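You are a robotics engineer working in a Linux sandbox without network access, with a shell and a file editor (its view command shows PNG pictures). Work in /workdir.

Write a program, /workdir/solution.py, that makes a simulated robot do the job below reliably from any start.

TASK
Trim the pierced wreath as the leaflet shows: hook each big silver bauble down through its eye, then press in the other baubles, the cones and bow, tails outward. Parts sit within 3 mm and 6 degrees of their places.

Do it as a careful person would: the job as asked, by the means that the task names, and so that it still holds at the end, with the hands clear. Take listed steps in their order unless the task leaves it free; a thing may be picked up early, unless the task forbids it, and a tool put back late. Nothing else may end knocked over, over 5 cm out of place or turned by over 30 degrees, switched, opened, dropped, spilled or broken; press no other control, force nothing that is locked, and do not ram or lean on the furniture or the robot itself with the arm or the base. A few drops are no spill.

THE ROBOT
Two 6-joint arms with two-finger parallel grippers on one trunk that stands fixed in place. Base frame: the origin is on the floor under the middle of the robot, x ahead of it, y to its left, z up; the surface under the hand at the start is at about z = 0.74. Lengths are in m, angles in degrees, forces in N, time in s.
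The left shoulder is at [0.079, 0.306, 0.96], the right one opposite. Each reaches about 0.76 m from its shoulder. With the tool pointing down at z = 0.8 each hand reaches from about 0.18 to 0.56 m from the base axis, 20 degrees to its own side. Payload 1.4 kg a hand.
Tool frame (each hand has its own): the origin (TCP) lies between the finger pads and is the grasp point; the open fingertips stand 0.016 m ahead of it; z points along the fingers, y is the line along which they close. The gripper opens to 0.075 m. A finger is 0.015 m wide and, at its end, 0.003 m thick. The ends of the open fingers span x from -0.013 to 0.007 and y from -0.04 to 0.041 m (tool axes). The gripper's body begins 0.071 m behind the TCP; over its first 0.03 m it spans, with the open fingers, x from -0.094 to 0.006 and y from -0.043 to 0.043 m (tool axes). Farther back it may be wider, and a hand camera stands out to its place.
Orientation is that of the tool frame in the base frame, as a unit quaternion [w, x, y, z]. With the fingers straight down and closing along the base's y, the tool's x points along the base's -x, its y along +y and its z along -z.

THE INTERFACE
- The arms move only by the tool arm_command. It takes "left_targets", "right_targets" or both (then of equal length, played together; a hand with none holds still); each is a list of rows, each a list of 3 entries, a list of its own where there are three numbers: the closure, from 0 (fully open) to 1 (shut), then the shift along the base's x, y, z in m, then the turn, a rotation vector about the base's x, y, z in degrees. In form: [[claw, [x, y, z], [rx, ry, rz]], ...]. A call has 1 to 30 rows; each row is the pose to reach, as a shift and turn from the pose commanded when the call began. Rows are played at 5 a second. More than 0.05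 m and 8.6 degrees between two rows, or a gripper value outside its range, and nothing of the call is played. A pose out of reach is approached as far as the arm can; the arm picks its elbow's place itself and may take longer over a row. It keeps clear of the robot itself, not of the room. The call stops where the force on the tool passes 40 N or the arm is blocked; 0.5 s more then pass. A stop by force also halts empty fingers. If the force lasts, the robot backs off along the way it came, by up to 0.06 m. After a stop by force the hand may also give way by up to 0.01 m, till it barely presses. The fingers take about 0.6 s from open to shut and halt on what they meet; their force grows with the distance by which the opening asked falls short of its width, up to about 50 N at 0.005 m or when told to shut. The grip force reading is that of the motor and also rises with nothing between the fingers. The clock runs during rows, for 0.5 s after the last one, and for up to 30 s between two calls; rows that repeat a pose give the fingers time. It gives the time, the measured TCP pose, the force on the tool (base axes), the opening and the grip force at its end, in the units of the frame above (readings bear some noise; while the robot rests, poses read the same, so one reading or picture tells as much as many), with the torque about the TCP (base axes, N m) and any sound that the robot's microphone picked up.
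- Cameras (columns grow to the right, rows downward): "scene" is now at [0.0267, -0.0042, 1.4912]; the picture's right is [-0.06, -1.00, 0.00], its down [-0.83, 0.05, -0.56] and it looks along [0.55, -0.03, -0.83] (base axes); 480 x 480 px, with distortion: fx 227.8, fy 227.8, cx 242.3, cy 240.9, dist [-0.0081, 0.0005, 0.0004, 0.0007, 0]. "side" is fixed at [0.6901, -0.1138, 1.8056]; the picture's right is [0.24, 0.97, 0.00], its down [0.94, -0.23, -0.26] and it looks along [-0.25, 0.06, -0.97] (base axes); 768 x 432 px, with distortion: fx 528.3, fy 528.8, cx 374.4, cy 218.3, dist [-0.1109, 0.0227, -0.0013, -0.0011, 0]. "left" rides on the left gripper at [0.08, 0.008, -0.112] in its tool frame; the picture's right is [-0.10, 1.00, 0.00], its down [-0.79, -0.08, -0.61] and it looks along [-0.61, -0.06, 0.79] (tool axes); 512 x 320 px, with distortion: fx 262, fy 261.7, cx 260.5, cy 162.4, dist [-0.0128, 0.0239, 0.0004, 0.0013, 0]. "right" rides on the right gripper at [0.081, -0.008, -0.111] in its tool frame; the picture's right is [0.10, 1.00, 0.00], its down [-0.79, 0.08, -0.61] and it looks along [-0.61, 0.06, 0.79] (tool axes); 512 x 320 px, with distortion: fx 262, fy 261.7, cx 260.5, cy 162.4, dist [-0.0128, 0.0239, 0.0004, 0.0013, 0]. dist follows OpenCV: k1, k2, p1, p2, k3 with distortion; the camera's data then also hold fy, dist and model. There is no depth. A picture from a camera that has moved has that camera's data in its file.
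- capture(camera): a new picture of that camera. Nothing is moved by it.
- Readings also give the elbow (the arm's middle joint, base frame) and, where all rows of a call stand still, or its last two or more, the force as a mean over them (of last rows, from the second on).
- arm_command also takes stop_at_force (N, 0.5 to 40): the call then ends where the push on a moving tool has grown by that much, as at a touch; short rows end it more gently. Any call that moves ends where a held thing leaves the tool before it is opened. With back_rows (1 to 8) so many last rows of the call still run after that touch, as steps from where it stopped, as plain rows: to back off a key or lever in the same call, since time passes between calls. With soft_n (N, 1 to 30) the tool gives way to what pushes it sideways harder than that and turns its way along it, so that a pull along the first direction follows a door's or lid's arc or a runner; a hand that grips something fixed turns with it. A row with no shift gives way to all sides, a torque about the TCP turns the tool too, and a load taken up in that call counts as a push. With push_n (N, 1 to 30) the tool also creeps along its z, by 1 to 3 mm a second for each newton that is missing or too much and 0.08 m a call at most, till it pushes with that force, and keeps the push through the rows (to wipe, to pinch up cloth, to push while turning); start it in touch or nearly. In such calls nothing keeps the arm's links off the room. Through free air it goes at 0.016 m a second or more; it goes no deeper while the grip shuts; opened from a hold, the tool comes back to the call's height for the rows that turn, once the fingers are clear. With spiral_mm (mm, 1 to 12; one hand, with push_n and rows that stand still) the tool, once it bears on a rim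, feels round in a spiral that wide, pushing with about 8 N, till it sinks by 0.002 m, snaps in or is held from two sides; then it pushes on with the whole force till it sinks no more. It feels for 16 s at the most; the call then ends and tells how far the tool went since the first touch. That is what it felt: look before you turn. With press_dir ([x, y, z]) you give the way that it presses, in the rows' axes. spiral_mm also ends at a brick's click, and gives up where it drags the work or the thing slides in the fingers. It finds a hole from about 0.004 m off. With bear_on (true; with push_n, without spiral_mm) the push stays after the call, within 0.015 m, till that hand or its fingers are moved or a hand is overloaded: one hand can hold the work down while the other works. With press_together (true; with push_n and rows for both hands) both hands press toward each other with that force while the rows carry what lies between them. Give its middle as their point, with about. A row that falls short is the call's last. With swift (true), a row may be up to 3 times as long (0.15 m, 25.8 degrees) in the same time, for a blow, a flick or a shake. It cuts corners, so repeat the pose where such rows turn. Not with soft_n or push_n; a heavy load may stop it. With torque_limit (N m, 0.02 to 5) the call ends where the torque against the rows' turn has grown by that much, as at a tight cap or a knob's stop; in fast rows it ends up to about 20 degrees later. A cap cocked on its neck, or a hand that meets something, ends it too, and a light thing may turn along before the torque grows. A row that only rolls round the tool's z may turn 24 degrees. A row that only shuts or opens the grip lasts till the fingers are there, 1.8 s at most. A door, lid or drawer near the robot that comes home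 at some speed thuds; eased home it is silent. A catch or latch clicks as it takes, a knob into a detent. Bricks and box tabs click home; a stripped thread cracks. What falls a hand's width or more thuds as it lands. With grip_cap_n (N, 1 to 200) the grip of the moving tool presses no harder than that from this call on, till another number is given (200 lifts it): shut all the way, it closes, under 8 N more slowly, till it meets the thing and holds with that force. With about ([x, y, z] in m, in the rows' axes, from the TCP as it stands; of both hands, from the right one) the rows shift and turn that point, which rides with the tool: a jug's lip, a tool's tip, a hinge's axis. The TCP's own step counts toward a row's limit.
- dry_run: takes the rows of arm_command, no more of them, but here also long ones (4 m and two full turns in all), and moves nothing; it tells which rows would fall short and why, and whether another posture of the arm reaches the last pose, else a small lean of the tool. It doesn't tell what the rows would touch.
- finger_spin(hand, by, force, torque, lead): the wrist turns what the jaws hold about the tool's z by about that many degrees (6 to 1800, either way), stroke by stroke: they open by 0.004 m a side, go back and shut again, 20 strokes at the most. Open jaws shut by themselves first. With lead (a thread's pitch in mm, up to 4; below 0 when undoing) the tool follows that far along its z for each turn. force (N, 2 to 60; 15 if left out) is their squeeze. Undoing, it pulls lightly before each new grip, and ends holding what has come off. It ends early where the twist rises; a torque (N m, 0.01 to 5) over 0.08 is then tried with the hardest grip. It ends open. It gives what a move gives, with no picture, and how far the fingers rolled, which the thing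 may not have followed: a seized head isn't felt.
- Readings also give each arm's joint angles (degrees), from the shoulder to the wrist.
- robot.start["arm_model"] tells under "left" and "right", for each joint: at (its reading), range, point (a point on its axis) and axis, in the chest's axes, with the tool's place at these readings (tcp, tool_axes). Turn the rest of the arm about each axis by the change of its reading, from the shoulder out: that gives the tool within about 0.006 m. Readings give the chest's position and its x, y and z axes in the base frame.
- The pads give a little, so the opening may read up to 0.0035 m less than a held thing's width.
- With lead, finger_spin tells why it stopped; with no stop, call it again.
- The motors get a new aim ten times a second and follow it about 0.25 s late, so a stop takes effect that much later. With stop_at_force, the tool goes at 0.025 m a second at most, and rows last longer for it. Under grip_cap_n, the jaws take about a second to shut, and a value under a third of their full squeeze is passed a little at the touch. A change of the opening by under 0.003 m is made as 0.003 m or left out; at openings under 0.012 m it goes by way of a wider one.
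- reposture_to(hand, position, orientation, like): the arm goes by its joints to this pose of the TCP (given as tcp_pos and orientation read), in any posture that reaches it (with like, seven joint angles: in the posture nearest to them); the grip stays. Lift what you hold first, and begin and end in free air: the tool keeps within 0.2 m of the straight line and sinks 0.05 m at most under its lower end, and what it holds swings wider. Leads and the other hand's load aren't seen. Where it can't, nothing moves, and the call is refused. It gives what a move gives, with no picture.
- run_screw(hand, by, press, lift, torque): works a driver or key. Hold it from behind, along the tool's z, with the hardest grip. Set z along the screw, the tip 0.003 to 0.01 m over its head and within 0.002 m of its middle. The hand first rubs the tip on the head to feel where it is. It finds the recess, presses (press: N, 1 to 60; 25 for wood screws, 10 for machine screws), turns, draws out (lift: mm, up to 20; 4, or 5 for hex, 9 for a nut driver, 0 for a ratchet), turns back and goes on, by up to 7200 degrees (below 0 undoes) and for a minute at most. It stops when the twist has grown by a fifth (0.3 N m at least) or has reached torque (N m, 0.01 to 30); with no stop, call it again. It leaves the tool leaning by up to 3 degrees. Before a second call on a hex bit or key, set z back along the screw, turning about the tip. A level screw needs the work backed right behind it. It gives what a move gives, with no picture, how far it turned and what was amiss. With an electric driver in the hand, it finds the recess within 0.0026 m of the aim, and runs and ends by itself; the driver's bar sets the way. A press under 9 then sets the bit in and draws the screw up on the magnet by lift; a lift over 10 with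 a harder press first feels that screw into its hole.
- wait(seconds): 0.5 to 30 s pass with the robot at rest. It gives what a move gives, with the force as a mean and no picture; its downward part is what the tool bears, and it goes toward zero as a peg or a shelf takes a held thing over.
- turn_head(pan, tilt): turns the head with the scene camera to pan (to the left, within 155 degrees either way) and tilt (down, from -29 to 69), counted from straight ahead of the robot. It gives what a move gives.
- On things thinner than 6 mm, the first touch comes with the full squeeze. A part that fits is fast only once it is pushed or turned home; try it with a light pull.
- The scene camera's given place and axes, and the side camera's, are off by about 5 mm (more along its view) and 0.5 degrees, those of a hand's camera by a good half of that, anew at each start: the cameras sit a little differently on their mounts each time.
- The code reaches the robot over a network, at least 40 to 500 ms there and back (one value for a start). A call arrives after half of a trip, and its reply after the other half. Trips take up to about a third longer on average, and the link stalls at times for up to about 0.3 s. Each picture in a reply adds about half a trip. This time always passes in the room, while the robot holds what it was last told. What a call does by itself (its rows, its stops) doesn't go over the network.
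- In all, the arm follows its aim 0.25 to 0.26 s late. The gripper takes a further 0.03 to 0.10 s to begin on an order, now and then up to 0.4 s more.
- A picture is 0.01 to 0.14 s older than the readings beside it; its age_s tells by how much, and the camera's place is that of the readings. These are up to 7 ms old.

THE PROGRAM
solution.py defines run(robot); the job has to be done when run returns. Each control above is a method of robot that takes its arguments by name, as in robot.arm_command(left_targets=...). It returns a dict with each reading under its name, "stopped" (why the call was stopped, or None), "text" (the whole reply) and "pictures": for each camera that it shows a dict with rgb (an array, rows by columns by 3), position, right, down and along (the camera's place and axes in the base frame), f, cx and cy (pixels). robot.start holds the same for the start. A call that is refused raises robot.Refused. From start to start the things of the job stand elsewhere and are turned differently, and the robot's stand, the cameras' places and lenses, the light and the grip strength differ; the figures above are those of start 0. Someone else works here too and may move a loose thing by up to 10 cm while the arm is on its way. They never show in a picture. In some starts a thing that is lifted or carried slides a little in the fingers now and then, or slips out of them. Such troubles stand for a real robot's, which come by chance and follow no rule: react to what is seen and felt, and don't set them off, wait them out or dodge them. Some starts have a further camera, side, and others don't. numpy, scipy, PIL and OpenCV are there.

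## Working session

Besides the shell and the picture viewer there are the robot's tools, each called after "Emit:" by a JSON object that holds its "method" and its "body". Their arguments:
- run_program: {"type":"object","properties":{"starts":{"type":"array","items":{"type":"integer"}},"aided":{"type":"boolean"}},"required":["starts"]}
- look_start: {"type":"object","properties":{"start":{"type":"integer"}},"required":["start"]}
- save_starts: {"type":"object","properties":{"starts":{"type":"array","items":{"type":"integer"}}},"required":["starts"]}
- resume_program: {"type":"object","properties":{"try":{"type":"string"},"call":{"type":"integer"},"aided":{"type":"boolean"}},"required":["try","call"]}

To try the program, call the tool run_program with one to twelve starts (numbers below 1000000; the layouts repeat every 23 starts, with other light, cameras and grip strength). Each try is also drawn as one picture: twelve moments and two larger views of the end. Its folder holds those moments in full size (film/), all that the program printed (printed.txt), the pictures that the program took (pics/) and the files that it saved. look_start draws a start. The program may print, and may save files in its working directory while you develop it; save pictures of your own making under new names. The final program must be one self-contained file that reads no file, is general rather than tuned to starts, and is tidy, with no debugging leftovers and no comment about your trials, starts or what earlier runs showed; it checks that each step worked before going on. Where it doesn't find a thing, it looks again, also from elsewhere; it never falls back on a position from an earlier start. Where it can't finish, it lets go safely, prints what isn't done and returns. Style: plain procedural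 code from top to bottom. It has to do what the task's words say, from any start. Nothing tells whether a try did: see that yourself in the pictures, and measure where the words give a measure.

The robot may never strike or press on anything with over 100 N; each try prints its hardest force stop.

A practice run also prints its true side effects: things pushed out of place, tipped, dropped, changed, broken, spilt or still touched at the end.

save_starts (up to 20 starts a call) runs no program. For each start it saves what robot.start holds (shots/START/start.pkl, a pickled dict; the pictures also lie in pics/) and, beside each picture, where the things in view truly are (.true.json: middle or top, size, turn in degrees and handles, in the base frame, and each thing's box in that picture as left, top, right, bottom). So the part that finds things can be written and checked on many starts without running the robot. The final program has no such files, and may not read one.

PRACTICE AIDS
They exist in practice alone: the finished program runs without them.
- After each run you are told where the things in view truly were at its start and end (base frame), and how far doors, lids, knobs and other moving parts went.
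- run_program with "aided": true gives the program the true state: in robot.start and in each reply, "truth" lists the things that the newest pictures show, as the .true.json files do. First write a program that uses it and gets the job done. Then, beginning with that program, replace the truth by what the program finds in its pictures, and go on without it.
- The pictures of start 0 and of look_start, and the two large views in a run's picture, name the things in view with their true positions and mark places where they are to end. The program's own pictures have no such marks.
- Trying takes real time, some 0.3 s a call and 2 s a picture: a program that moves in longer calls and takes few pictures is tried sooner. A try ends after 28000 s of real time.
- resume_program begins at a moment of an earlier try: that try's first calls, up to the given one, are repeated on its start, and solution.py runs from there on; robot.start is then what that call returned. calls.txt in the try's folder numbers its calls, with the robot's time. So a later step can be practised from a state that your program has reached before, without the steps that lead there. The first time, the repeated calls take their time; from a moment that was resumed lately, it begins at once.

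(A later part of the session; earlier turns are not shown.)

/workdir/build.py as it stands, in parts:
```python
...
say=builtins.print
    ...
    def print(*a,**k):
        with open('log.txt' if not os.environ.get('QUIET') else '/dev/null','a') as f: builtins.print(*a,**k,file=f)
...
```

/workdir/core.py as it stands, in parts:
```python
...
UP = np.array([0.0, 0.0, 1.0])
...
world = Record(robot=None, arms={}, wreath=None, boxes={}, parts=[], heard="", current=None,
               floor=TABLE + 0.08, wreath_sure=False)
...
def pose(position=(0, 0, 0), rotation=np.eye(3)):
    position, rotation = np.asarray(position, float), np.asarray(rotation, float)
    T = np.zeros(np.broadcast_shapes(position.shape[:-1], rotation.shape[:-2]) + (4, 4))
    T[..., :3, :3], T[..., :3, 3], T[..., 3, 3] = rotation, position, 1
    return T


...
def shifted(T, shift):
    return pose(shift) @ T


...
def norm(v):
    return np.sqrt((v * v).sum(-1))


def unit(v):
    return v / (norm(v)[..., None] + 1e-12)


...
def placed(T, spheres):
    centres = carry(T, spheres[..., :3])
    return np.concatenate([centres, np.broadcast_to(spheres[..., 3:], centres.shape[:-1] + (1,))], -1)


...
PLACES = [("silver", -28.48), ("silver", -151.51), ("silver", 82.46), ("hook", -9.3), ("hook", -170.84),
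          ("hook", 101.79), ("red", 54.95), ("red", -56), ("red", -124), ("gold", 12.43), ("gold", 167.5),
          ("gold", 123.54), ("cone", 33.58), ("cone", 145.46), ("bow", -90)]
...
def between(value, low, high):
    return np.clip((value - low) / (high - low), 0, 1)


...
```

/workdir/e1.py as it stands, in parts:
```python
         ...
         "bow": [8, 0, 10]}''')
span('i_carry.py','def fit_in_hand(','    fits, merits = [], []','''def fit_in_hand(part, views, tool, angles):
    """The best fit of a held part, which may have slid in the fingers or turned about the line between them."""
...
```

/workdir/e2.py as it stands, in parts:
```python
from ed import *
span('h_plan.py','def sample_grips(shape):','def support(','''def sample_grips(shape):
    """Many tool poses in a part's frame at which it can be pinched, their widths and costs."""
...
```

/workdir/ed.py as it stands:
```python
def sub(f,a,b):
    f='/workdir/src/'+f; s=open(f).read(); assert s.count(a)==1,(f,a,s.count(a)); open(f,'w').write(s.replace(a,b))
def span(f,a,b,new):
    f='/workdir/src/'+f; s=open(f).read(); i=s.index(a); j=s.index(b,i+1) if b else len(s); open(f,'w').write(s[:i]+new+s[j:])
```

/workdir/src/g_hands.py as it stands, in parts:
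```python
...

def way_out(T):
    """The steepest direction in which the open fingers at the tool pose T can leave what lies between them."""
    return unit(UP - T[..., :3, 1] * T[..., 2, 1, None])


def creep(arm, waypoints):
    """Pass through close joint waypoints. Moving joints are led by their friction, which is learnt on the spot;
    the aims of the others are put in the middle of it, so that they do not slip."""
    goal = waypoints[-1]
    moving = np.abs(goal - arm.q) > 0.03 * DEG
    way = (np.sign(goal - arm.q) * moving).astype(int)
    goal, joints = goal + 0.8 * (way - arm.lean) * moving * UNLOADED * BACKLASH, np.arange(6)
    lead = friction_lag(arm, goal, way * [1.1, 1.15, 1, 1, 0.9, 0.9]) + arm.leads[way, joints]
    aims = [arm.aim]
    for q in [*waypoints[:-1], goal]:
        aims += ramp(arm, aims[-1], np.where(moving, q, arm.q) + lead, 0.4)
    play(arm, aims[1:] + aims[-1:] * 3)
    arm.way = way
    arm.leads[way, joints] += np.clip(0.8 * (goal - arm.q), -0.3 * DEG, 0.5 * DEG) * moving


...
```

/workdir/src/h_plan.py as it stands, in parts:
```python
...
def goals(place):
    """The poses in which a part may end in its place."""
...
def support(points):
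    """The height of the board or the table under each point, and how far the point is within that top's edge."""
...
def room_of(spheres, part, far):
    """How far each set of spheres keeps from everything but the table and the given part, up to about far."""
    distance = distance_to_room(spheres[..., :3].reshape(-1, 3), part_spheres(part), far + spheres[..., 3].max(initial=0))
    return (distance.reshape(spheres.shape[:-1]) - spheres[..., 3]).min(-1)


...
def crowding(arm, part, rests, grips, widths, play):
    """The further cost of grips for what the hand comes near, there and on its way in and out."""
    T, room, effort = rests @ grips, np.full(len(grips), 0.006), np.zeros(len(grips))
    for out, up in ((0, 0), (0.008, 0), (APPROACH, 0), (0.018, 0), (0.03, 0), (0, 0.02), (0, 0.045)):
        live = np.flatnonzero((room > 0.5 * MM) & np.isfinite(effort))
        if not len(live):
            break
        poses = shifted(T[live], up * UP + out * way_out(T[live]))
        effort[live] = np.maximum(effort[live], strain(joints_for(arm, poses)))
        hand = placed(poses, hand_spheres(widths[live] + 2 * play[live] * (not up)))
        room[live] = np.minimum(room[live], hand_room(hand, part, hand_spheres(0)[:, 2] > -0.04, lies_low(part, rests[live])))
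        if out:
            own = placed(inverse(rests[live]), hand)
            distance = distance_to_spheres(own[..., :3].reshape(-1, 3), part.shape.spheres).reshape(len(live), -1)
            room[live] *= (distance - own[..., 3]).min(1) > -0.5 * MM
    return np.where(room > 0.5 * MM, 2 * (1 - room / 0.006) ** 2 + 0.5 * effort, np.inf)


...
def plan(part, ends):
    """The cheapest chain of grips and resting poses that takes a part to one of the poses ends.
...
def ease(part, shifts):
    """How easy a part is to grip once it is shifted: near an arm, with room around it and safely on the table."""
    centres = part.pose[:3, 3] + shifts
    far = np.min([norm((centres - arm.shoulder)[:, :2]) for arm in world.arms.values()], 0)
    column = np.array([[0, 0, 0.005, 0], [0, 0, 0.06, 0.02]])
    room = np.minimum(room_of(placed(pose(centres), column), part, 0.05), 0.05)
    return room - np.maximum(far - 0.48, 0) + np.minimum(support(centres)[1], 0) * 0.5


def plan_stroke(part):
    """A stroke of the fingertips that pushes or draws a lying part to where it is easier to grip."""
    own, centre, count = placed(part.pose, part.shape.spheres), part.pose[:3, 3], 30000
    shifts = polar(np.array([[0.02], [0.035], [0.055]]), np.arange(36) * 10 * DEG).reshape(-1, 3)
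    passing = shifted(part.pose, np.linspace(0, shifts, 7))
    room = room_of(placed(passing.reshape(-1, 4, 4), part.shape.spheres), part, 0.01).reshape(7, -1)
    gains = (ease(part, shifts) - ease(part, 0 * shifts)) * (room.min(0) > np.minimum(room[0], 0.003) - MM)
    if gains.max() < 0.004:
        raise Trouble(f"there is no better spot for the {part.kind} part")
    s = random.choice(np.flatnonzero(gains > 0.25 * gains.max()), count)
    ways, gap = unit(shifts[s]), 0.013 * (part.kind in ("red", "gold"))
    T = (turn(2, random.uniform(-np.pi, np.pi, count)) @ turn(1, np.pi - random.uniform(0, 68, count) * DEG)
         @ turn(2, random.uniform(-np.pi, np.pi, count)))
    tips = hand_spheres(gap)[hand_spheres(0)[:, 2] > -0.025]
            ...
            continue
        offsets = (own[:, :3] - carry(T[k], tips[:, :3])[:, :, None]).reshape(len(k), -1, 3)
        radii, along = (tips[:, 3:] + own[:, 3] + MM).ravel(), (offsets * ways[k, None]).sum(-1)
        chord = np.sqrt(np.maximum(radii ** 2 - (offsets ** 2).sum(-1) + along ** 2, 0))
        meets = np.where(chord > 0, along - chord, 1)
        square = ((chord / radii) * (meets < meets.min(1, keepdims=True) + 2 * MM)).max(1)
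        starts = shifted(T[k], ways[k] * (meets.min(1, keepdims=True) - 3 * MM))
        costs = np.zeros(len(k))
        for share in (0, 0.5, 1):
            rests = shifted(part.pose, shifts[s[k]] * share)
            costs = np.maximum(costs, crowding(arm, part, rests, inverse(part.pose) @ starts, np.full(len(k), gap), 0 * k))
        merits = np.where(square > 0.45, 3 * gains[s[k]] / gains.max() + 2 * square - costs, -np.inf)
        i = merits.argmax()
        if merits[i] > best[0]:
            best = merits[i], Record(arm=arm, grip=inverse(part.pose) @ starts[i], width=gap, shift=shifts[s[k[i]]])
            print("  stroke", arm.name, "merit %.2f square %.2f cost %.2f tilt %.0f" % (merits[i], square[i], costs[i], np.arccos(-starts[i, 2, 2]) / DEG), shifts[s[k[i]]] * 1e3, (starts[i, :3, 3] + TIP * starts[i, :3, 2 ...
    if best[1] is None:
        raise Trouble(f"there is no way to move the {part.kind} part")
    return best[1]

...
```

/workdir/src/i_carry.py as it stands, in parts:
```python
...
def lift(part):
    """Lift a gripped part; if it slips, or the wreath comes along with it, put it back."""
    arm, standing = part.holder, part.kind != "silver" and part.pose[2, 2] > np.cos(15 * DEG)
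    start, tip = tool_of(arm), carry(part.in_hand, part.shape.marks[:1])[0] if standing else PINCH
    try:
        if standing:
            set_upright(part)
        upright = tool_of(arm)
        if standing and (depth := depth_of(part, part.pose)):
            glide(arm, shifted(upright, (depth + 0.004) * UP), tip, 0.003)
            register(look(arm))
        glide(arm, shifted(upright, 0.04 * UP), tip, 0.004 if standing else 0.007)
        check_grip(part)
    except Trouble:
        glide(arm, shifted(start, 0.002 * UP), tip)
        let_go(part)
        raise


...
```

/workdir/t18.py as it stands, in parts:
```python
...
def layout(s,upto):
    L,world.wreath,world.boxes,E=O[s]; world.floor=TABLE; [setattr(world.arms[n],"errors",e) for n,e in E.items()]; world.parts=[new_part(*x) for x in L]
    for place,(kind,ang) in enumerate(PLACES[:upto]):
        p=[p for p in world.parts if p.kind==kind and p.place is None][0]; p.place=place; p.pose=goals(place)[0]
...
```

View /workdir/v/a.png

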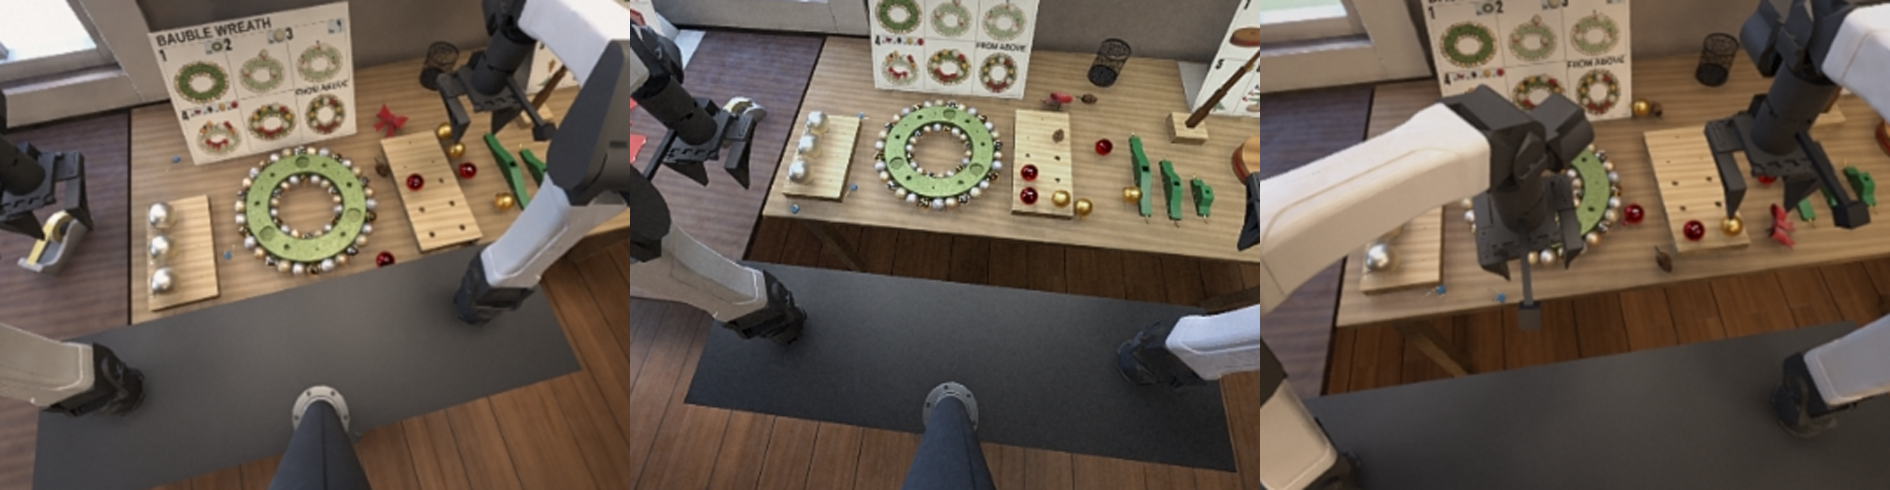

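```bash
cd /workdir; cat > e3.py <<'E'
from ed import *
span('g_hands.py','def way_out(T):','def creep(','''def way_up(T):
    """Straight up from a pose, or slanting forward where the trunk hangs over it."""
    return unit(UP + np.multiply.outer(between(T[..., 0, 3], 0.23, 0.19), [0.7, 0, 0]))


def way_out(T):
    """The steepest direction in which the open fingers at the tool pose T can leave what lies between them."""
    return unit(way_up(T) - T[..., :3, 1] * (T[..., :3, 1] * way_up(T)).sum(-1, keepdims=True))


''')
sub('h_plan.py','up * UP + out * way_out(T[live])','up * way_up(T[live]) + out * way_out(T[live])')
sub('i_carry.py','shifted(upright, 0.04 * UP)','shifted(upright, 0.04 * way_up(upright))')
span('h_plan.py','    column = np.array([[0, 0, 0.005','def plan_stroke','''    room = sum(np.minimum(room_of(placed(pose(centres), np.array([sphere])), part, 0.05), 0.05)
               for sphere in ([0, 0, 0.005, 0], [0, 0, 0.08, 0.01]))
    return room - 2 * np.maximum(far - 0.48, 0) + np.minimum(support(centres)[1], 0) * 0.3


''')
sub('h_plan.py','np.array([[0.02], [0.035], [0.055]])','np.array([[0.02], [0.035], [0.055], [0.08]])')
sub('h_plan.py','np.linspace(0, shifts, 7))','np.linspace(0, shifts, 9))'); sub('h_plan.py','.reshape(7, -1)','.reshape(9, -1)')
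sub('h_plan.py','3 * gains[s[k]] / gains.max() + 2 * square - costs','3 * gains[s[k]] / gains.max() + 2 * square - costs - 12 * norm(shifts[s[k]])')
sub('h_plan.py','for share in (0, 0.5, 1):','for share in (0, 0.33, 0.67, 1):')
E
python3 e3.py && python3 build.py && cat > t8.py <<'E'
from t18 import *
ORDER=[0,3,1,4,2,5,12,13,6,7,8,9,10,11,14]
for s in map(int,sys.argv[1].split(',')):
    layout(s,0)
    for place in ORDER:
        kind=PLACES[place][0]; g=goals(place)[0]
        p=min([p for p in world.parts if p.kind==kind and p.place is None],key=lambda p:norm(p.pose[:3,3]-g[:3,3]))
        if len(sys.argv)<3 or kind in sys.argv[2]:
            for k in range(4):
                say(s,place,kind,p.pose[:2,3],end='')
                if plan(p,goals(place)): break
                try: L=plan_stroke(p); p.pose=shifted(p.pose,L.shift)
                except Trouble as t: say(s,place,'FAILED',t); break
        p.place=place; p.pose=g
E
(python3 t8.py $(seq -s, 0 11) > v/cover1.txt &  python3 t8.py $(seq -s, 12 22) > v/cover2.txt; wait); cat v/cover[12].txt > v/cover.txt; grep -e "no plan" -e FAILED v/cover.txt | cut -c1-130; python3 - <<'E'
import re,collections,numpy as np
D=collections.defaultdict(list)
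for l in open('/workdir/v/cover.txt'):
    m=re.match(r'(\d+) (\d+) (\w+) .*plan cost ([\d.]+).*legs (.*)',l)
    if m: L=eval(m.group(5)); D[m.group(3)].append((float(m.group(4)),len(L)//2,max(x[4] for x in L),m.group(1)+'/'+m.group(2),L))
for k,v in D.items():
    print(k,'legs',np.bincount([x[1] for x in v]),'max edge pct',np.percentile([x[2] for x in v],[25,50,75,90,100]))
    for x in sorted(v,key=lambda x:-x[2])[:4]: print('   ',x[3],x[4])
E
```

```text
0 12 cone [ 0.66 -0.21]  no plan 6 at start 0 462 at goal 9655 9680 grips 2687 edges 125522
1 6 red [ 0.48 -0.11]  no plan 29 at start 330 570 at goal 4518 7265 grips 2319 edges 169671
3 3 hook [0.67 0.23]  no plan 11 at start 141 240 at goal 0 984 grips 2445 edges 268564
3 9 gold [ 0.74 -0.24]  no plan 8 at start 263 281 at goal 2599 3480 grips 2235 edges 130957
3 9 gold [ 0.67 -0.2 ]  no plan 31 at start 353 458 at goal 211 3431 grips 2406 edges 157173
6 5 hook [0.77 0.41]  no plan 0 at start 0 0 at goal 1254 1254 grips 2239 edges 207512
13 3 hook [ 0.18 -0.09]  no plan 5 at start 0 186 at goal 1762 2032 grips 2435 edges 298304
13 13 cone [ 0.19 -0.4 ]  no plan 11 at start 0 473 at goal 35882 35941 grips 2665 edges 169336
16 12 cone [ 0.29 -0.4 ]  no plan 10 at start 0 471 at goal 30264 30316 grips 2669 edges 176719
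19 14 bow [ 0.72 -0.21]  no plan 0 at start 0 0 at goal 837 837 grips 1377 edges 228295
19 14 bow [ 0.69 -0.29]  no plan 0 at start 0 0 at goal 824 824 grips 1354 edges 206148
silver legs [ 0 68  1] max edge pct [1.  1.  1.1 1.2 1.6]
    21/2 [('L', 57, 51, -1, 1.3), ('L', 57, 51, 0, 1.6)]
    21/0 [('L', 57, 33, -1, 1.1), ('L', 57, 33, 0, 1.3)]
    0/2 [('L', 57, 47, -1, 1.2), ('L', 57, 47, 0, 1.2)]
    5/2 [('L', 57, 44, -1, 1.2), ('L', 57, 44, 0, 1.2)]
hook legs [ 0  0 28 37  4] max edge pct [1.8  2.2  2.7  2.82 3.6 ]
    3/3 [('L', 1, 28, -1, 3.6), ('L', 1, 28, 0, 2.1), ('R', 19, 48, -1, 1.2), ('R', 19, 42, 7, 2.0), ('L', 8, 56, -1, 1.6), ('L', 8, 56, 13, 2.7)]
    13/3 [('R', 1, 33, -1, 3.6), ('R', 1, 33, 0, 2.1), ('R', 19, 60, -1, 1.5), ('R', 19, 30, 7, 2.4)]
    21/5 [('L', 19, 38, -1, 1.1), ('L', 19, 38, 0, 1.1), ('L', 19, 45, -1, 1.2), ('L', 19, 45, 7, 1.5), ('R', 8, 37, -1, 1.2), ('R', 8, 37, 13, 3.6)]
    9/4 [('L', 12, 4, -1, 1.7), ('L', 12, 4, 0, 1.7), ('L', 19, 45, -1, 1.2), ('L', 19, 45, 13, 3.4)]
cone legs [ 0  7 39] max edge pct [1.7 1.9 2.3 2.6 3.8]
    11/12 [('R', 4, 46, -1, 3.8), ('R', 4, 38, 0, 1.8), ('R', 26, 50, -1, 1.8), ('R', 26, 40, 0, 1.2)]
    0/13 [('R', 26, 33, -1, 2.7), ('R', 26, 57, 0, 2.1)]
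    9/12 [('L', 4, 33, -1, 2.6), ('L', 4, 24, 0, 1.6), ('L', 26, 37, -1, 2.0), ('L', 26, 53, 0, 1.3)]
    12/12 [('R', 4, 48, -1, 2.6), ('R', 4, 37, 0, 2.6), ('R', 26, 49, -1, 2.4), ('R', 26, 41, 0, 1.4)]
red legs [ 0 56 12  1] max edge pct [1.   1.1  1.3  2.22 2.8 ]
    17/8 [('R', 41, 40, -1, 1.3), ('R', 41, 34, 0, 2.8)]
    11/6 [('R', 41, 53, -1, 2.7), ('R', 41, 1, 0, 1.0), ('R', 41, 15, -1, 1.1), ('R', 41, 43, 0, 1.2)]
    15/7 [('R', 41, 48, -1, 1.4), ('R', 41, 30, 0, 2.7)]
    7/6 [('R', 41, 22, -1, 2.5), ('R', 41, 51, 0, 1.2), ('R', 41, 27, -1, 1.2), ('R', 41, 56, 0, 1.6)]
gold legs [ 0 56 13] max edge pct [1.1  1.2  1.8  2.32 3.  ]
    12/10 [('R', 42, 55, -1, 3.0), ('R', 42, 60, 0, 1.3), ('L', 42, 30, -1, 1.2), ('L', 42, 30, 0, 1.1)]
    5/11 [('R', 42, 17, -1, 2.7), ('R', 42, 41, 0, 1.4)]
    8/10 [('R', 42, 33, -1, 1.1), ('R', 42, 52, 0, 2.7)]
    1/11 [('R', 42, 19, -1, 1.2), ('R', 42, 47, 0, 2.6)]
bow legs [ 0 18  5] max edge pct [1.05 1.3  1.75 2.   2.3 ]
    17/14 [('R', 20, 38, -1, 2.3), ('R', 20, 39, 0, 2.2)]
    14/14 [('R', 20, 46, -1, 2.2), ('R', 20, 46, 0, 2.1)]
    0/14 [('R', 20, 29, -1, 2.0), ('R', 20, 27, 0, 1.9)]
    8/14 [('R', 20, 21, -1, 2.0), ('R', 20, 19, 0, 1.9)]
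```

```bash
cd /workdir && wc -l src/*.py && cat src/a_base.py
```

```text
   450 src/a_base.py
   451 src/b_wreath.py
    75 src/c_room.py
    97 src/d_shapes.py
   239 src/e_fit.py
   175 src/f_find.py
   122 src/g_hands.py
   315 src/h_plan.py
   339 src/i_carry.py
   111 src/j_job.py
  2374 total
"""Trim the pierced wreath as the leaflet shows.

The arms are first calibrated against the wreath's own hole pattern. Every part is then found
by fitting its shape to the edges in the hand cameras' pictures, carried to its place (set down
and taken anew on the way where one grip cannot do it), pressed home and checked.
Lengths are in metres, angles in radians and poses are 4x4 matrices in the base frame.
"""
import itertools
from functools import partial
from types import SimpleNamespace as Record

import cv2
import numpy as np
from scipy.spatial import ConvexHull
from scipy.spatial.transform import Rotation

MM, DEG = 0.001, np.pi / 180
UP = np.array([0.0, 0.0, 1.0])
TABLE = 0.74
random = np.random.default_rng(0)
world = Record(robot=None, arms={}, wreath=None, boxes={}, parts=[], heard="", current=None,
               floor=TABLE + 0.08, wreath_sure=False)


class Trouble(Exception):
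    """A step did not work out and has to be planned anew."""


class WreathLost(Trouble):
    """The wreath has to be found anew."""


# ---------------------------------------------------------------- poses

def pose(position=(0, 0, 0), rotation=np.eye(3)):
    position, rotation = np.asarray(position, float), np.asarray(rotation, float)
    T = np.zeros(np.broadcast_shapes(position.shape[:-1], rotation.shape[:-2]) + (4, 4))
    T[..., :3, :3], T[..., :3, 3], T[..., 3, 3] = rotation, position, 1
    return T


def turn(axis, angle):
    """A turn about the x, y or z axis (0, 1, 2)."""
    i, j = (axis + 1) % 3, (axis + 2) % 3
    T = np.zeros(np.shape(angle) + (4, 4)) + np.eye(4)
    T[..., i, i] = T[..., j, j] = np.cos(angle)
    T[..., j, i], T[..., i, j] = np.sin(angle), -np.sin(angle)
    return T


def rotation(vector):
    vector = np.array(vector, float)
    return Rotation.from_rotvec(vector.reshape(-1, 3)).as_matrix().reshape(vector.shape + (3,))


def inverse(T):
    R = np.swapaxes(T[..., :3, :3], -1, -2)
    return pose(-(R @ T[..., :3, 3:])[..., 0], R)


def nudged(T, step):
    """T shifted by step[:3] and turned about its own origin by step[3:], in the outer axes."""
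    step = np.asarray(step, float)
    return pose(T[..., :3, 3] + step[..., :3], rotation(step[..., 3:]) @ T[..., :3, :3])


def difference(A, B):
    """The step that nudges B to A."""
    R = A[..., :3, :3] @ np.swapaxes(B[..., :3, :3], -1, -2)
    spin = Rotation.from_matrix(R.reshape(-1, 3, 3)).as_rotvec().reshape(R.shape[:-1])
    return np.concatenate([A[..., :3, 3] - B[..., :3, 3], spin], -1)


def shifted(T, shift):
    return pose(shift) @ T


def carry(T, points):
    return points @ np.swapaxes(T[..., :3, :3], -1, -2) + T[..., None, :3, 3]


def norm(v):
    return np.sqrt((v * v).sum(-1))


def unit(v):
    return v / (norm(v)[..., None] + 1e-12)


def heading(v):
    return np.arctan2(v[..., 1], v[..., 0])


def polar(radius, angle, z=0.0):
    return np.stack(np.broadcast_arrays(radius * np.cos(angle), radius * np.sin(angle), z), -1)


# ---------------------------------------------------------------- the arms' geometry

LINKS = pose([[0, 0, 0], [0.02, 0, 0], [0, 0, 0.264], [0.245, 0, 0.06], [0, 0, -0.074], [0, 0, 0]])
AXES = (2, 1, 1, 1, 0, 2)
ZEROS = np.array([0, 0, -90, -90, 0, 0]) * DEG
FLANGE = turn(1, np.pi) @ pose([0.044, 0, 0.1663])
LIMITS = np.array([[-130, -80, 29, -87, -87, -117], [130, 115, 172, 87, 87, 117]]) * DEG
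MASSES = np.array([0, 1.47, 0.98, 0.47, 0.4, 0.75])
MASS_CENTRES = np.array([[0, 0, 0], [0, 0, 0.13], [0.125, 0, 0.05], [0, 0, -0.055], [0, 0, 0], [-0.02, 0, -0.07]])
STIFFNESS = np.array([80, 80, 80, 10, 10, 10.0])
MOUNTS = {"left": pose([0.0801, 0.0077, -0.111], rotation(np.array([-28.5, -31.47, 91.7]) * DEG)),
          "right": pose([0.0801, -0.0077, -0.1114], rotation(np.array([-30.6, -27.75, 81.1]) * DEG))}
OPENING = 0.075
BACKLASH, UNLOADED = 0.14 * DEG, np.array([1, 0, 0, 0, 1, 1], bool)

# What the readings miss: joint zeros, sag under load, backlash, the arm's foot, the camera's mount.
ERROR_MEAN = np.r_[np.zeros(6), np.full(3, 0.3 * DEG), -0.2 * DEG, np.full(5, -0.07 * DEG), np.zeros(4), -0.7 * DEG,
                   np.zeros(7)]
ERROR_SPREAD = np.r_[np.array([1, 1, 1, 3, 3, 3]) * DEG, np.full(3, 0.2 * DEG), np.full(6, 0.07 * DEG),
                     np.array([6, 5, 4]) * MM, np.array([0.4, 0.5, 0.01]) * DEG, np.full(3, 2 * MM),
                     np.full(3, 0.3 * DEG)]


def chain(arm, q):
    """The frames of the six links."""
    T, frames = pose(arm.shoulder), []
    for j in range(6):
        T = T @ LINKS[j] @ turn(AXES[j], q[..., j] + ZEROS[j])
        frames.append(T)
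    return np.stack(frames, -3)


def forward(arm, q):
    return chain(arm, q)[..., 5, :, :] @ FLANGE


def backward(arm, T):
    """The joint angles of a tool pose, NaN where it is out of reach."""
    T = T @ inverse(FLANGE)
    wrist = T[..., :3, 3] - arm.shoulder
    swing = heading(wrist)
    M = turn(2, -swing) @ T
    pitch = np.arctan2(M[..., 0, 2], M[..., 2, 2])
    out = norm(wrist[..., :2]) - 0.02 + 0.074 * np.sin(pitch)
    up = wrist[..., 2] + 0.074 * np.cos(pitch)
    upper, fore = 0.264, np.hypot(0.245, 0.06)
    cosine = (out ** 2 + up ** 2 - upper ** 2 - fore ** 2) / (2 * upper * fore)
    bend = np.arccos(np.where(np.abs(cosine) < 1, cosine, np.nan))
    shoulder = np.arctan2(out, up) - np.arctan2(fore * np.sin(bend), upper + fore * cosine)
    elbow = bend + np.arctan2(0.06, 0.245)
    return np.stack([swing, shoulder, elbow, pitch + np.pi - shoulder - elbow,
                     np.arcsin(np.clip(-M[..., 1, 2], -1, 1)), np.arctan2(M[..., 1, 0], M[..., 1, 1])], -1)


def joint_axes(frames):
    return np.stack([frames[..., j, :3, AXES[j]] for j in range(6)], -2)


def jacobian(arm, q, point):
    frames = chain(arm, q)
    axes = joint_axes(frames)
    columns = np.concatenate([np.cross(axes, point[..., None, :] - frames[..., :3, 3]), axes], -1)
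    return np.swapaxes(columns, -1, -2)


def weight_torque(arm, q):
    frames = chain(arm, q)
    centres = carry(frames, MASS_CENTRES[:, None])[..., 0, :]
    moment = np.cumsum((MASSES[:, None] * centres)[..., ::-1, :], -2)[..., ::-1, :]
    moment = moment - np.cumsum(MASSES[::-1])[::-1, None] * frames[..., :3, 3]
    return (np.cross(moment, -9.81 * UP) * joint_axes(frames)).sum(-1)


def joint_error(arm, q, lean, errors):
    sag = np.zeros(np.broadcast_shapes(q.shape, errors.shape[:-1] + (6,)))
    sag[..., 1:4] = errors[..., 6:9] * weight_torque(arm, q)[..., 1:4] / [6, 5, 1]
    return errors[..., :6] + sag + errors[..., 9:15] * lean


def foot_error(arm, errors):
    step = errors[..., 15:21] + errors[..., 3:4] * [0.22, 0, 0, 0, 0, 0]
    return nudged(pose(arm.shoulder), step) @ pose(-arm.shoulder)


def true_tool(arm, q, lean=0.0, errors=None):
    """Where the tool truly is at the joint readings q; lean is the side on which the backlash lies."""
    errors = arm.errors if errors is None else errors
    return foot_error(arm, errors) @ forward(arm, q + joint_error(arm, q, lean, errors))


def mount(arm, errors=None):
    return nudged(MOUNTS[arm.name], (arm.errors if errors is None else errors)[..., 21:])


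def joints_for(arm, T, lean=0.0):
    """The joint readings at which the tool truly is at T."""
    q = backward(arm, inverse(foot_error(arm, arm.errors)) @ T)
    return q - joint_error(arm, q, lean, arm.errors)


def joint_room(q):
    """The least distance to a joint's limit; negative where q cannot be reached."""
    return np.nan_to_num(np.minimum(q - LIMITS[0], LIMITS[1] - q).min(-1), nan=-1.0)


# ---------------------------------------------------------------- keeping clear of things

FINGER_Z = np.array([-60, -51, -48, -42, -31, -20, -10, -2, 4, 9, 13, 16]) * MM
FINGER_FRONT = np.array([-96, -96, -80, -65, -50, -40, -30, -22.5, -17, -12.5, -9.5, -7]) * MM
FINGER_THICKNESS = np.array([23, 23, 21, 19, 14.5, 10.5, 7, 5.3, 4.3, 3.6, 3, 2.6]) * MM
FINGER_BACK = 7.5 * MM
FINGER_POINTS = np.array([[x, y, z, max(0, -z) / 15]
                          for z, front, thickness in zip(FINGER_Z, FINGER_FRONT, FINGER_THICKNESS)
                          for x in np.linspace(front, FINGER_BACK, 4 if z > 0 else 6) for y in (0, thickness)])
BODY_POINTS = np.array([[x, y, -70, 15] for x in np.linspace(-87, -3, 6) for y in np.linspace(-33, 33, 5)]
                       + [[-44, 0, z, 36] for z in (-110, -140, -170)] + [[x, 0, -125, 12] for x in (5, 25, 45, 65)]
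                       + [[86, y, -120, 20] for y in (-8, 8)]) * MM
LINK_POINTS = [(2, [0, 0, 0], 0.055), (2, [0.07, 0, 0.055], 0.05), (2, [0.16, 0, 0.06], 0.045),
               (3, [0, 0, 0], 0.05), (3, [0.035, 0, -0.074], 0.04), (3, [0.065, 0, -0.074], 0.04)]
TRUNK = (pose([0.05, 0, 0.835]), np.array([0.127, 0.44, 0.03]))
MAST = (pose([-0.03, 0, 1.2]), np.array([0.09, 0.09, 0.4]))
WREATH_TOP = 0.7692


def hand_spheres(gap):
    """The gripper at an opening as spheres (x, y, z, radius) in the tool frame."""
    shut = np.vstack([FINGER_POINTS, FINGER_POINTS * [1, -1, 1, 1], BODY_POINTS])
    sides = np.repeat([0.5, -0.5, 0], [len(FINGER_POINTS), len(FINGER_POINTS), len(BODY_POINTS)])
    return shut + np.multiply.outer(gap, sides[:, None] * [0, 1, 0, 0])


def placed(T, spheres):
    centres = carry(T, spheres[..., :3])
    return np.concatenate([centres, np.broadcast_to(spheres[..., 3:], centres.shape[:-1] + (1,))], -1)


def arm_spheres(arm, q, gap, load=None):
    frames, tool = chain(arm, q), true_tool(arm, q)
    links = [placed(frames[..., j, :, :], np.array([[*centre, radius]])) for j, centre, radius in LINK_POINTS]
    held = [] if load is None else [placed(tool, load)]
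    return np.concatenate(links + [placed(tool, hand_spheres(gap))] + held, -2)


def part_spheres(but=None):
    """The spheres of each part that is not in a hand."""
    return [placed(part.pose, part.shape.spheres) for part in world.parts if part is not but and not part.holder]


def distance_to_spheres(points, spheres):
    squares = (points ** 2).sum(1)[:, None] + (spheres[:, :3] ** 2).sum(1) - 2 * points @ spheres[:, :3].T
    return (np.sqrt(np.abs(squares)) - spheres[:, 3]).min(1)


def distance_to_box(points, box):
    outside = np.abs((points - box[0][:3, 3]) @ box[0][:3, :3]) - box[1]
    return norm(np.maximum(outside, 0)) + np.minimum(outside.max(-1), 0)


def distance_to_wreath(points):
    radius = norm(points[..., :2] - world.wreath[:2, 3])
    side, above = np.abs(radius - 0.1135) - 0.04, points[..., 2] - WREATH_TOP + 0.014
    return np.hypot(np.maximum(side, 0), np.maximum(above, 0)) - 0.014


def distance_to_room(points, parts, far=0.03):
    """How far points are from the fixed things, the wreath and the spheres of the given parts, up to far."""
    distance, columns = np.full(len(points), far), np.ascontiguousarray(points.T)
    things = [(T[:3, 3], np.abs(T[:3, :3]) @ half, partial(distance_to_box, box=(T, half)))
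              for T, half in (TRUNK, MAST, *world.boxes.values())]
    things += [(spheres[0, :3], (np.abs(spheres[:, :3] - spheres[0, :3]) + spheres[:, 3:]).max(0),
                partial(distance_to_spheres, spheres=spheres)) for spheres in parts]
    if world.wreath is not None:
        things.append((world.wreath[:3, 3], np.array([0.17, 0.17, 0.001]) + UP * 0.015, distance_to_wreath))
    for centre, half, measure in things:
        near = np.flatnonzero(np.abs(columns[1] - centre[1]) < half[1] + far)
        for axis in (2, 0):
            near = near[np.abs(columns[axis, near] - centre[axis]) < half[axis] + far]
        if len(near):
            distance[near] = np.minimum(distance[near], measure(points[near]))
    return distance


def distance_to_arm(points, arm):
    body = arm_spheres(arm, arm.q, arm.gap, load_spheres(arm))
    return distance_to_spheres(points, body[(body[:, 3] > 0.005) | (np.arange(len(body)) % 5 == 0)] + [0, 0, 0, 0.025])


def margins(spheres, arm):
    """How far each set of an arm's spheres keeps from the floor set for it, and from the room and the other arm."""
    points = spheres[..., :3].reshape(-1, 3)
    around = np.minimum(distance_to_room(points, part_spheres(), 0.1), distance_to_arm(points, other_arm(arm)))
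    return (np.reshape([points[:, 2] - world.floor, around], (2,) + spheres.shape[:-1]) - spheres[..., 3]).min(-1)


def load_spheres(arm):
    held = [placed(part.in_hand, part.shape.spheres) for part in world.parts if part.holder is arm]
    return held[0] if held else None


def room_at(arm, q):
    return margins(arm_spheres(arm, q, arm.gap, load_spheres(arm)), arm)


# ---------------------------------------------------------------- moving

def take_readings(reply):
    """Joint angles from the joint and tool readings together, which is finer than either."""
    for arm in world.arms.values():
        side = np.sign(arm.shoulder[1])
        read = np.array(reply[arm.name + "_joint angles"]) * DEG
        q = np.array([-side * read[0], read[1], read[3], read[4], side * (read[5] - np.pi / 2), side * read[6]])
        w, x, y, z = reply[arm.name + "_orientation"]
        tool = pose(reply[arm.name + "_tcp_pos"], Rotation.from_quat([x, y, z, w]).as_matrix())
        weights = np.repeat([1 / (0.1 * MM), 1 / (0.05 * DEG)], 3)
        A = np.vstack([jacobian(arm, q, tool[:3, 3]) * weights[:, None], np.eye(6) / (0.04 * DEG)])
        misfit = np.r_[difference(tool, forward(arm, q)) * weights, np.zeros(6)]
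        q = q + np.linalg.lstsq(A, misfit, rcond=None)[0]
        if arm.q is None:
            arm.q = arm.aim = q
        pushed = (arm.aim - q - arm.lag_bias) / (friction_lag(arm, q, 1) - arm.lag_bias)
        arm.q, arm.lean = q, np.clip(np.where(UNLOADED, arm.lean + (q - arm.q) / BACKLASH, pushed), -1, 1)
        arm.gap, arm.grip_force = reply[arm.name + "_finger_gap"], reply[arm.name + "_grasp_force"]
        arm.force = np.array(reply[arm.name + "_wrist_force"])
    world.heard += " " + str(reply.get("heard", ""))


def friction_lag(arm, q, way):
    """How far the aim has to lead each joint for it to slide in the given way (+1 or -1)."""
    load = np.abs(weight_torque(arm, q))
    band = ([0.2, 0.55, 0.35, 0.45, 0.6, 0.6] + load * [0, 0.1, 0.1, 0.25, 0.2, 0]) * DEG
    return arm.lag_bias + way * band * arm.lag_scale


def tool_of(arm):
    return true_tool(arm, arm.q, arm.lean)


def play(arm, aims, **options):
    """Send joint aims as rows; the arm's aim is taken up anew where the call is cut short."""
    aims = np.clip(aims, LIMITS[0] - 2 * DEG, LIMITS[1] + 2 * DEG)
    for first in range(0, len(aims), 30):
        steps = difference(forward(arm, aims[first:first + 30]), forward(arm, arm.aim))
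        rows = [[arm.claw, step[:3].tolist(), (step[3:] / DEG).tolist()] for step in steps]
        try:
            reply = world.robot.arm_command(**{arm.name + "_targets": rows}, **options)
        except world.robot.Refused as refusal:
            raise Trouble(f"the {arm.name} arm refused a move: {refusal}") from refusal
        before = arm.aim, arm.q, tool_of(arm)  #D
        arm.aim = aims[first:first + 30][-1]
        take_readings(reply)
        if getattr(world, "verbose", 0): print("      n", world.robot.n, "daim", (arm.aim - before[0]) / DEG, "dq", (arm.q - before[1]) / DEG, "lag", (arm.aim - arm.q) / DEG, "d", (tool_of(arm) - before[2])[:3, 3] * 1e3)  #D
        short = [key for key in reply if "out of reach" in key]
        if reply["stopped"] or short:
            arm.aim = arm.q.copy()
            raise Trouble(f"the {arm.name} arm stopped: {reply['stopped'] or reply[short[0]]}")


def ramp(arm, start, end, pace=1.0):
    """Evenly spaced joint angles from start to end, each within a row's reach of the one before."""
    steps = np.diff(forward(arm, np.linspace(start, end, 9)), axis=0)
    length = max(norm(steps[:, :3, 3]).max() / 0.04, norm(steps[:, :3, :3].reshape(-1, 9)).max() / (10 * DEG))
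    return list(np.linspace(start, end, int(8 * length / pace) + 2)[1:])


def follow(arm, waypoints):
    """Pass through joint waypoints, leading each joint by its friction."""
    aims, q = [arm.aim], arm.q
    for goal in waypoints:
        way = np.sign(goal - q) * (np.abs(goal - q) > 0.1 * DEG)
        aims += ramp(arm, aims[-1], goal + friction_lag(arm, goal, way))
        arm.way, slid, q = way, np.abs(goal - q) > 2 * DEG, goal
    play(arm, aims[1:] + aims[-1:] * 2)
    for _ in range(2):
        if (np.abs(arm.aim - arm.q - arm.lag_bias) > friction_lag(arm, arm.q, 1.3) - arm.lag_bias + 0.3 * DEG).any():
            play(arm, aims[-1:] * 2)
    arm.lean, arm.leads = np.where(slid & UNLOADED, arm.way, arm.lean), np.zeros((3, 6))
    miss = np.clip(arm.aim - arm.q - friction_lag(arm, arm.q, arm.way), -0.5 * DEG, 0.5 * DEG) * slid
    arm.lag_bias = arm.lag_bias + 0.1 * miss * ~UNLOADED
    arm.lag_scale = np.clip(arm.lag_scale + 0.1 * miss * arm.way / DEG, 0.5, 1.8)


def route(arm, goal):
    """Waypoints on which the arm and what it holds keep clear of everything."""
    if joint_room(goal) < 0:
        raise Trouble(f"the {arm.name} arm does not reach")

    def length(a, b):
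        return norm((b - a) * [1.5, 1.5, 1, 0.6, 0.6, 0.4])

    def free(i, j):
        if (i, j) not in checked:
            path = np.linspace(nodes[i], nodes[j], int(length(nodes[i], nodes[j]) / (1.5 * DEG)) + 3)
            wanted = (ends + slopes * np.array([length(arm.q, path), length(goal, path)])).min(1)
            checked[i, j] = (room_at(arm, path) > np.minimum(wanted, 0.025) - 0.002).all()
        return checked[i, j]

    nodes, checked = [arm.q, goal], {}
    ends = np.minimum(room_at(arm, np.array(nodes)), 0.015)[..., None]
    slopes = 0.03 + 2 * np.maximum(-ends, 0)
    if free(0, 1):
        return [goal]
    for q in (arm.q, goal, (arm.q + goal) / 2):
        tool = true_tool(arm, q)
        nodes += [joints_for(arm, shifted(tool, rise * way)) for rise in (0.05, 0.11) for way in (UP, -tool[:3, 2])]
        nodes += [q - [0, lift * DEG, 0, 0, 0, 0] for lift in (12, 30)]
        nodes.append(np.r_[q[0], arm.park[1:4], 0, q[5]])
    usable = [i for i in range(2, len(nodes)) if joint_room(nodes[i]) > 0]
    paths = [(0, *via, 1) for count in (1, 2) for via in itertools.permutations(usable, count)]
    paths.sort(key=lambda path: sum(length(nodes[i], nodes[j]) + 0.05 for i, j in zip(path, path[1:])))
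    for path in paths:
        if all(free(i, j) for i, j in zip(path, path[1:])):
            return [nodes[i] for i in path[1:]]
    raise Trouble(f"no free way for the {arm.name} arm")


def travel(arm, goal):
    follow(arm, route(arm, goal))


def set_fingers(arm, gap, **options):
    arm.claw = float(np.clip(1 - gap / OPENING, 0, 1))
    play(arm, [arm.aim] * 4, **options)


def other_arm(arm):
    return world.arms["left" if arm.name == "right" else "right"]


def is_parked(arm):
    return np.abs(arm.q - arm.park).max() < 5 * DEG


def park(arm):
    if not is_parked(arm):
        travel(arm, arm.park)


def make_way(arm, goal):
    """Park the other arm if it is near the way of this one."""
    spheres = arm_spheres(arm, np.linspace(arm.q, goal, 8), arm.gap).reshape(-1, 4)
    if (distance_to_arm(spheres[:, :3], other_arm(arm)) - spheres[:, 3]).min() < 0.02:
        park(other_arm(arm))


def start_arms():
    for name, side in (("left", 1), ("right", -1)):
        world.arms[name] = Record(name=name, shoulder=np.array([0.06, 0.3 * side, 0.96]), errors=ERROR_MEAN.copy(),
                                  park=np.array([55 * side, -12, 100, 75, 0, 0]) * DEG, claw=0.0, q=None,
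                                  way=np.zeros(6), lean=np.zeros(6), leads=np.zeros((3, 6)),
                                  lag_bias=np.zeros(6), lag_scale=np.ones(6), gains=np.ones(3, np.float32))
    take_readings(world.robot.start)
    for arm in world.arms.values():
        make_view(world.robot.start["pictures"][arm.name], arm)
```

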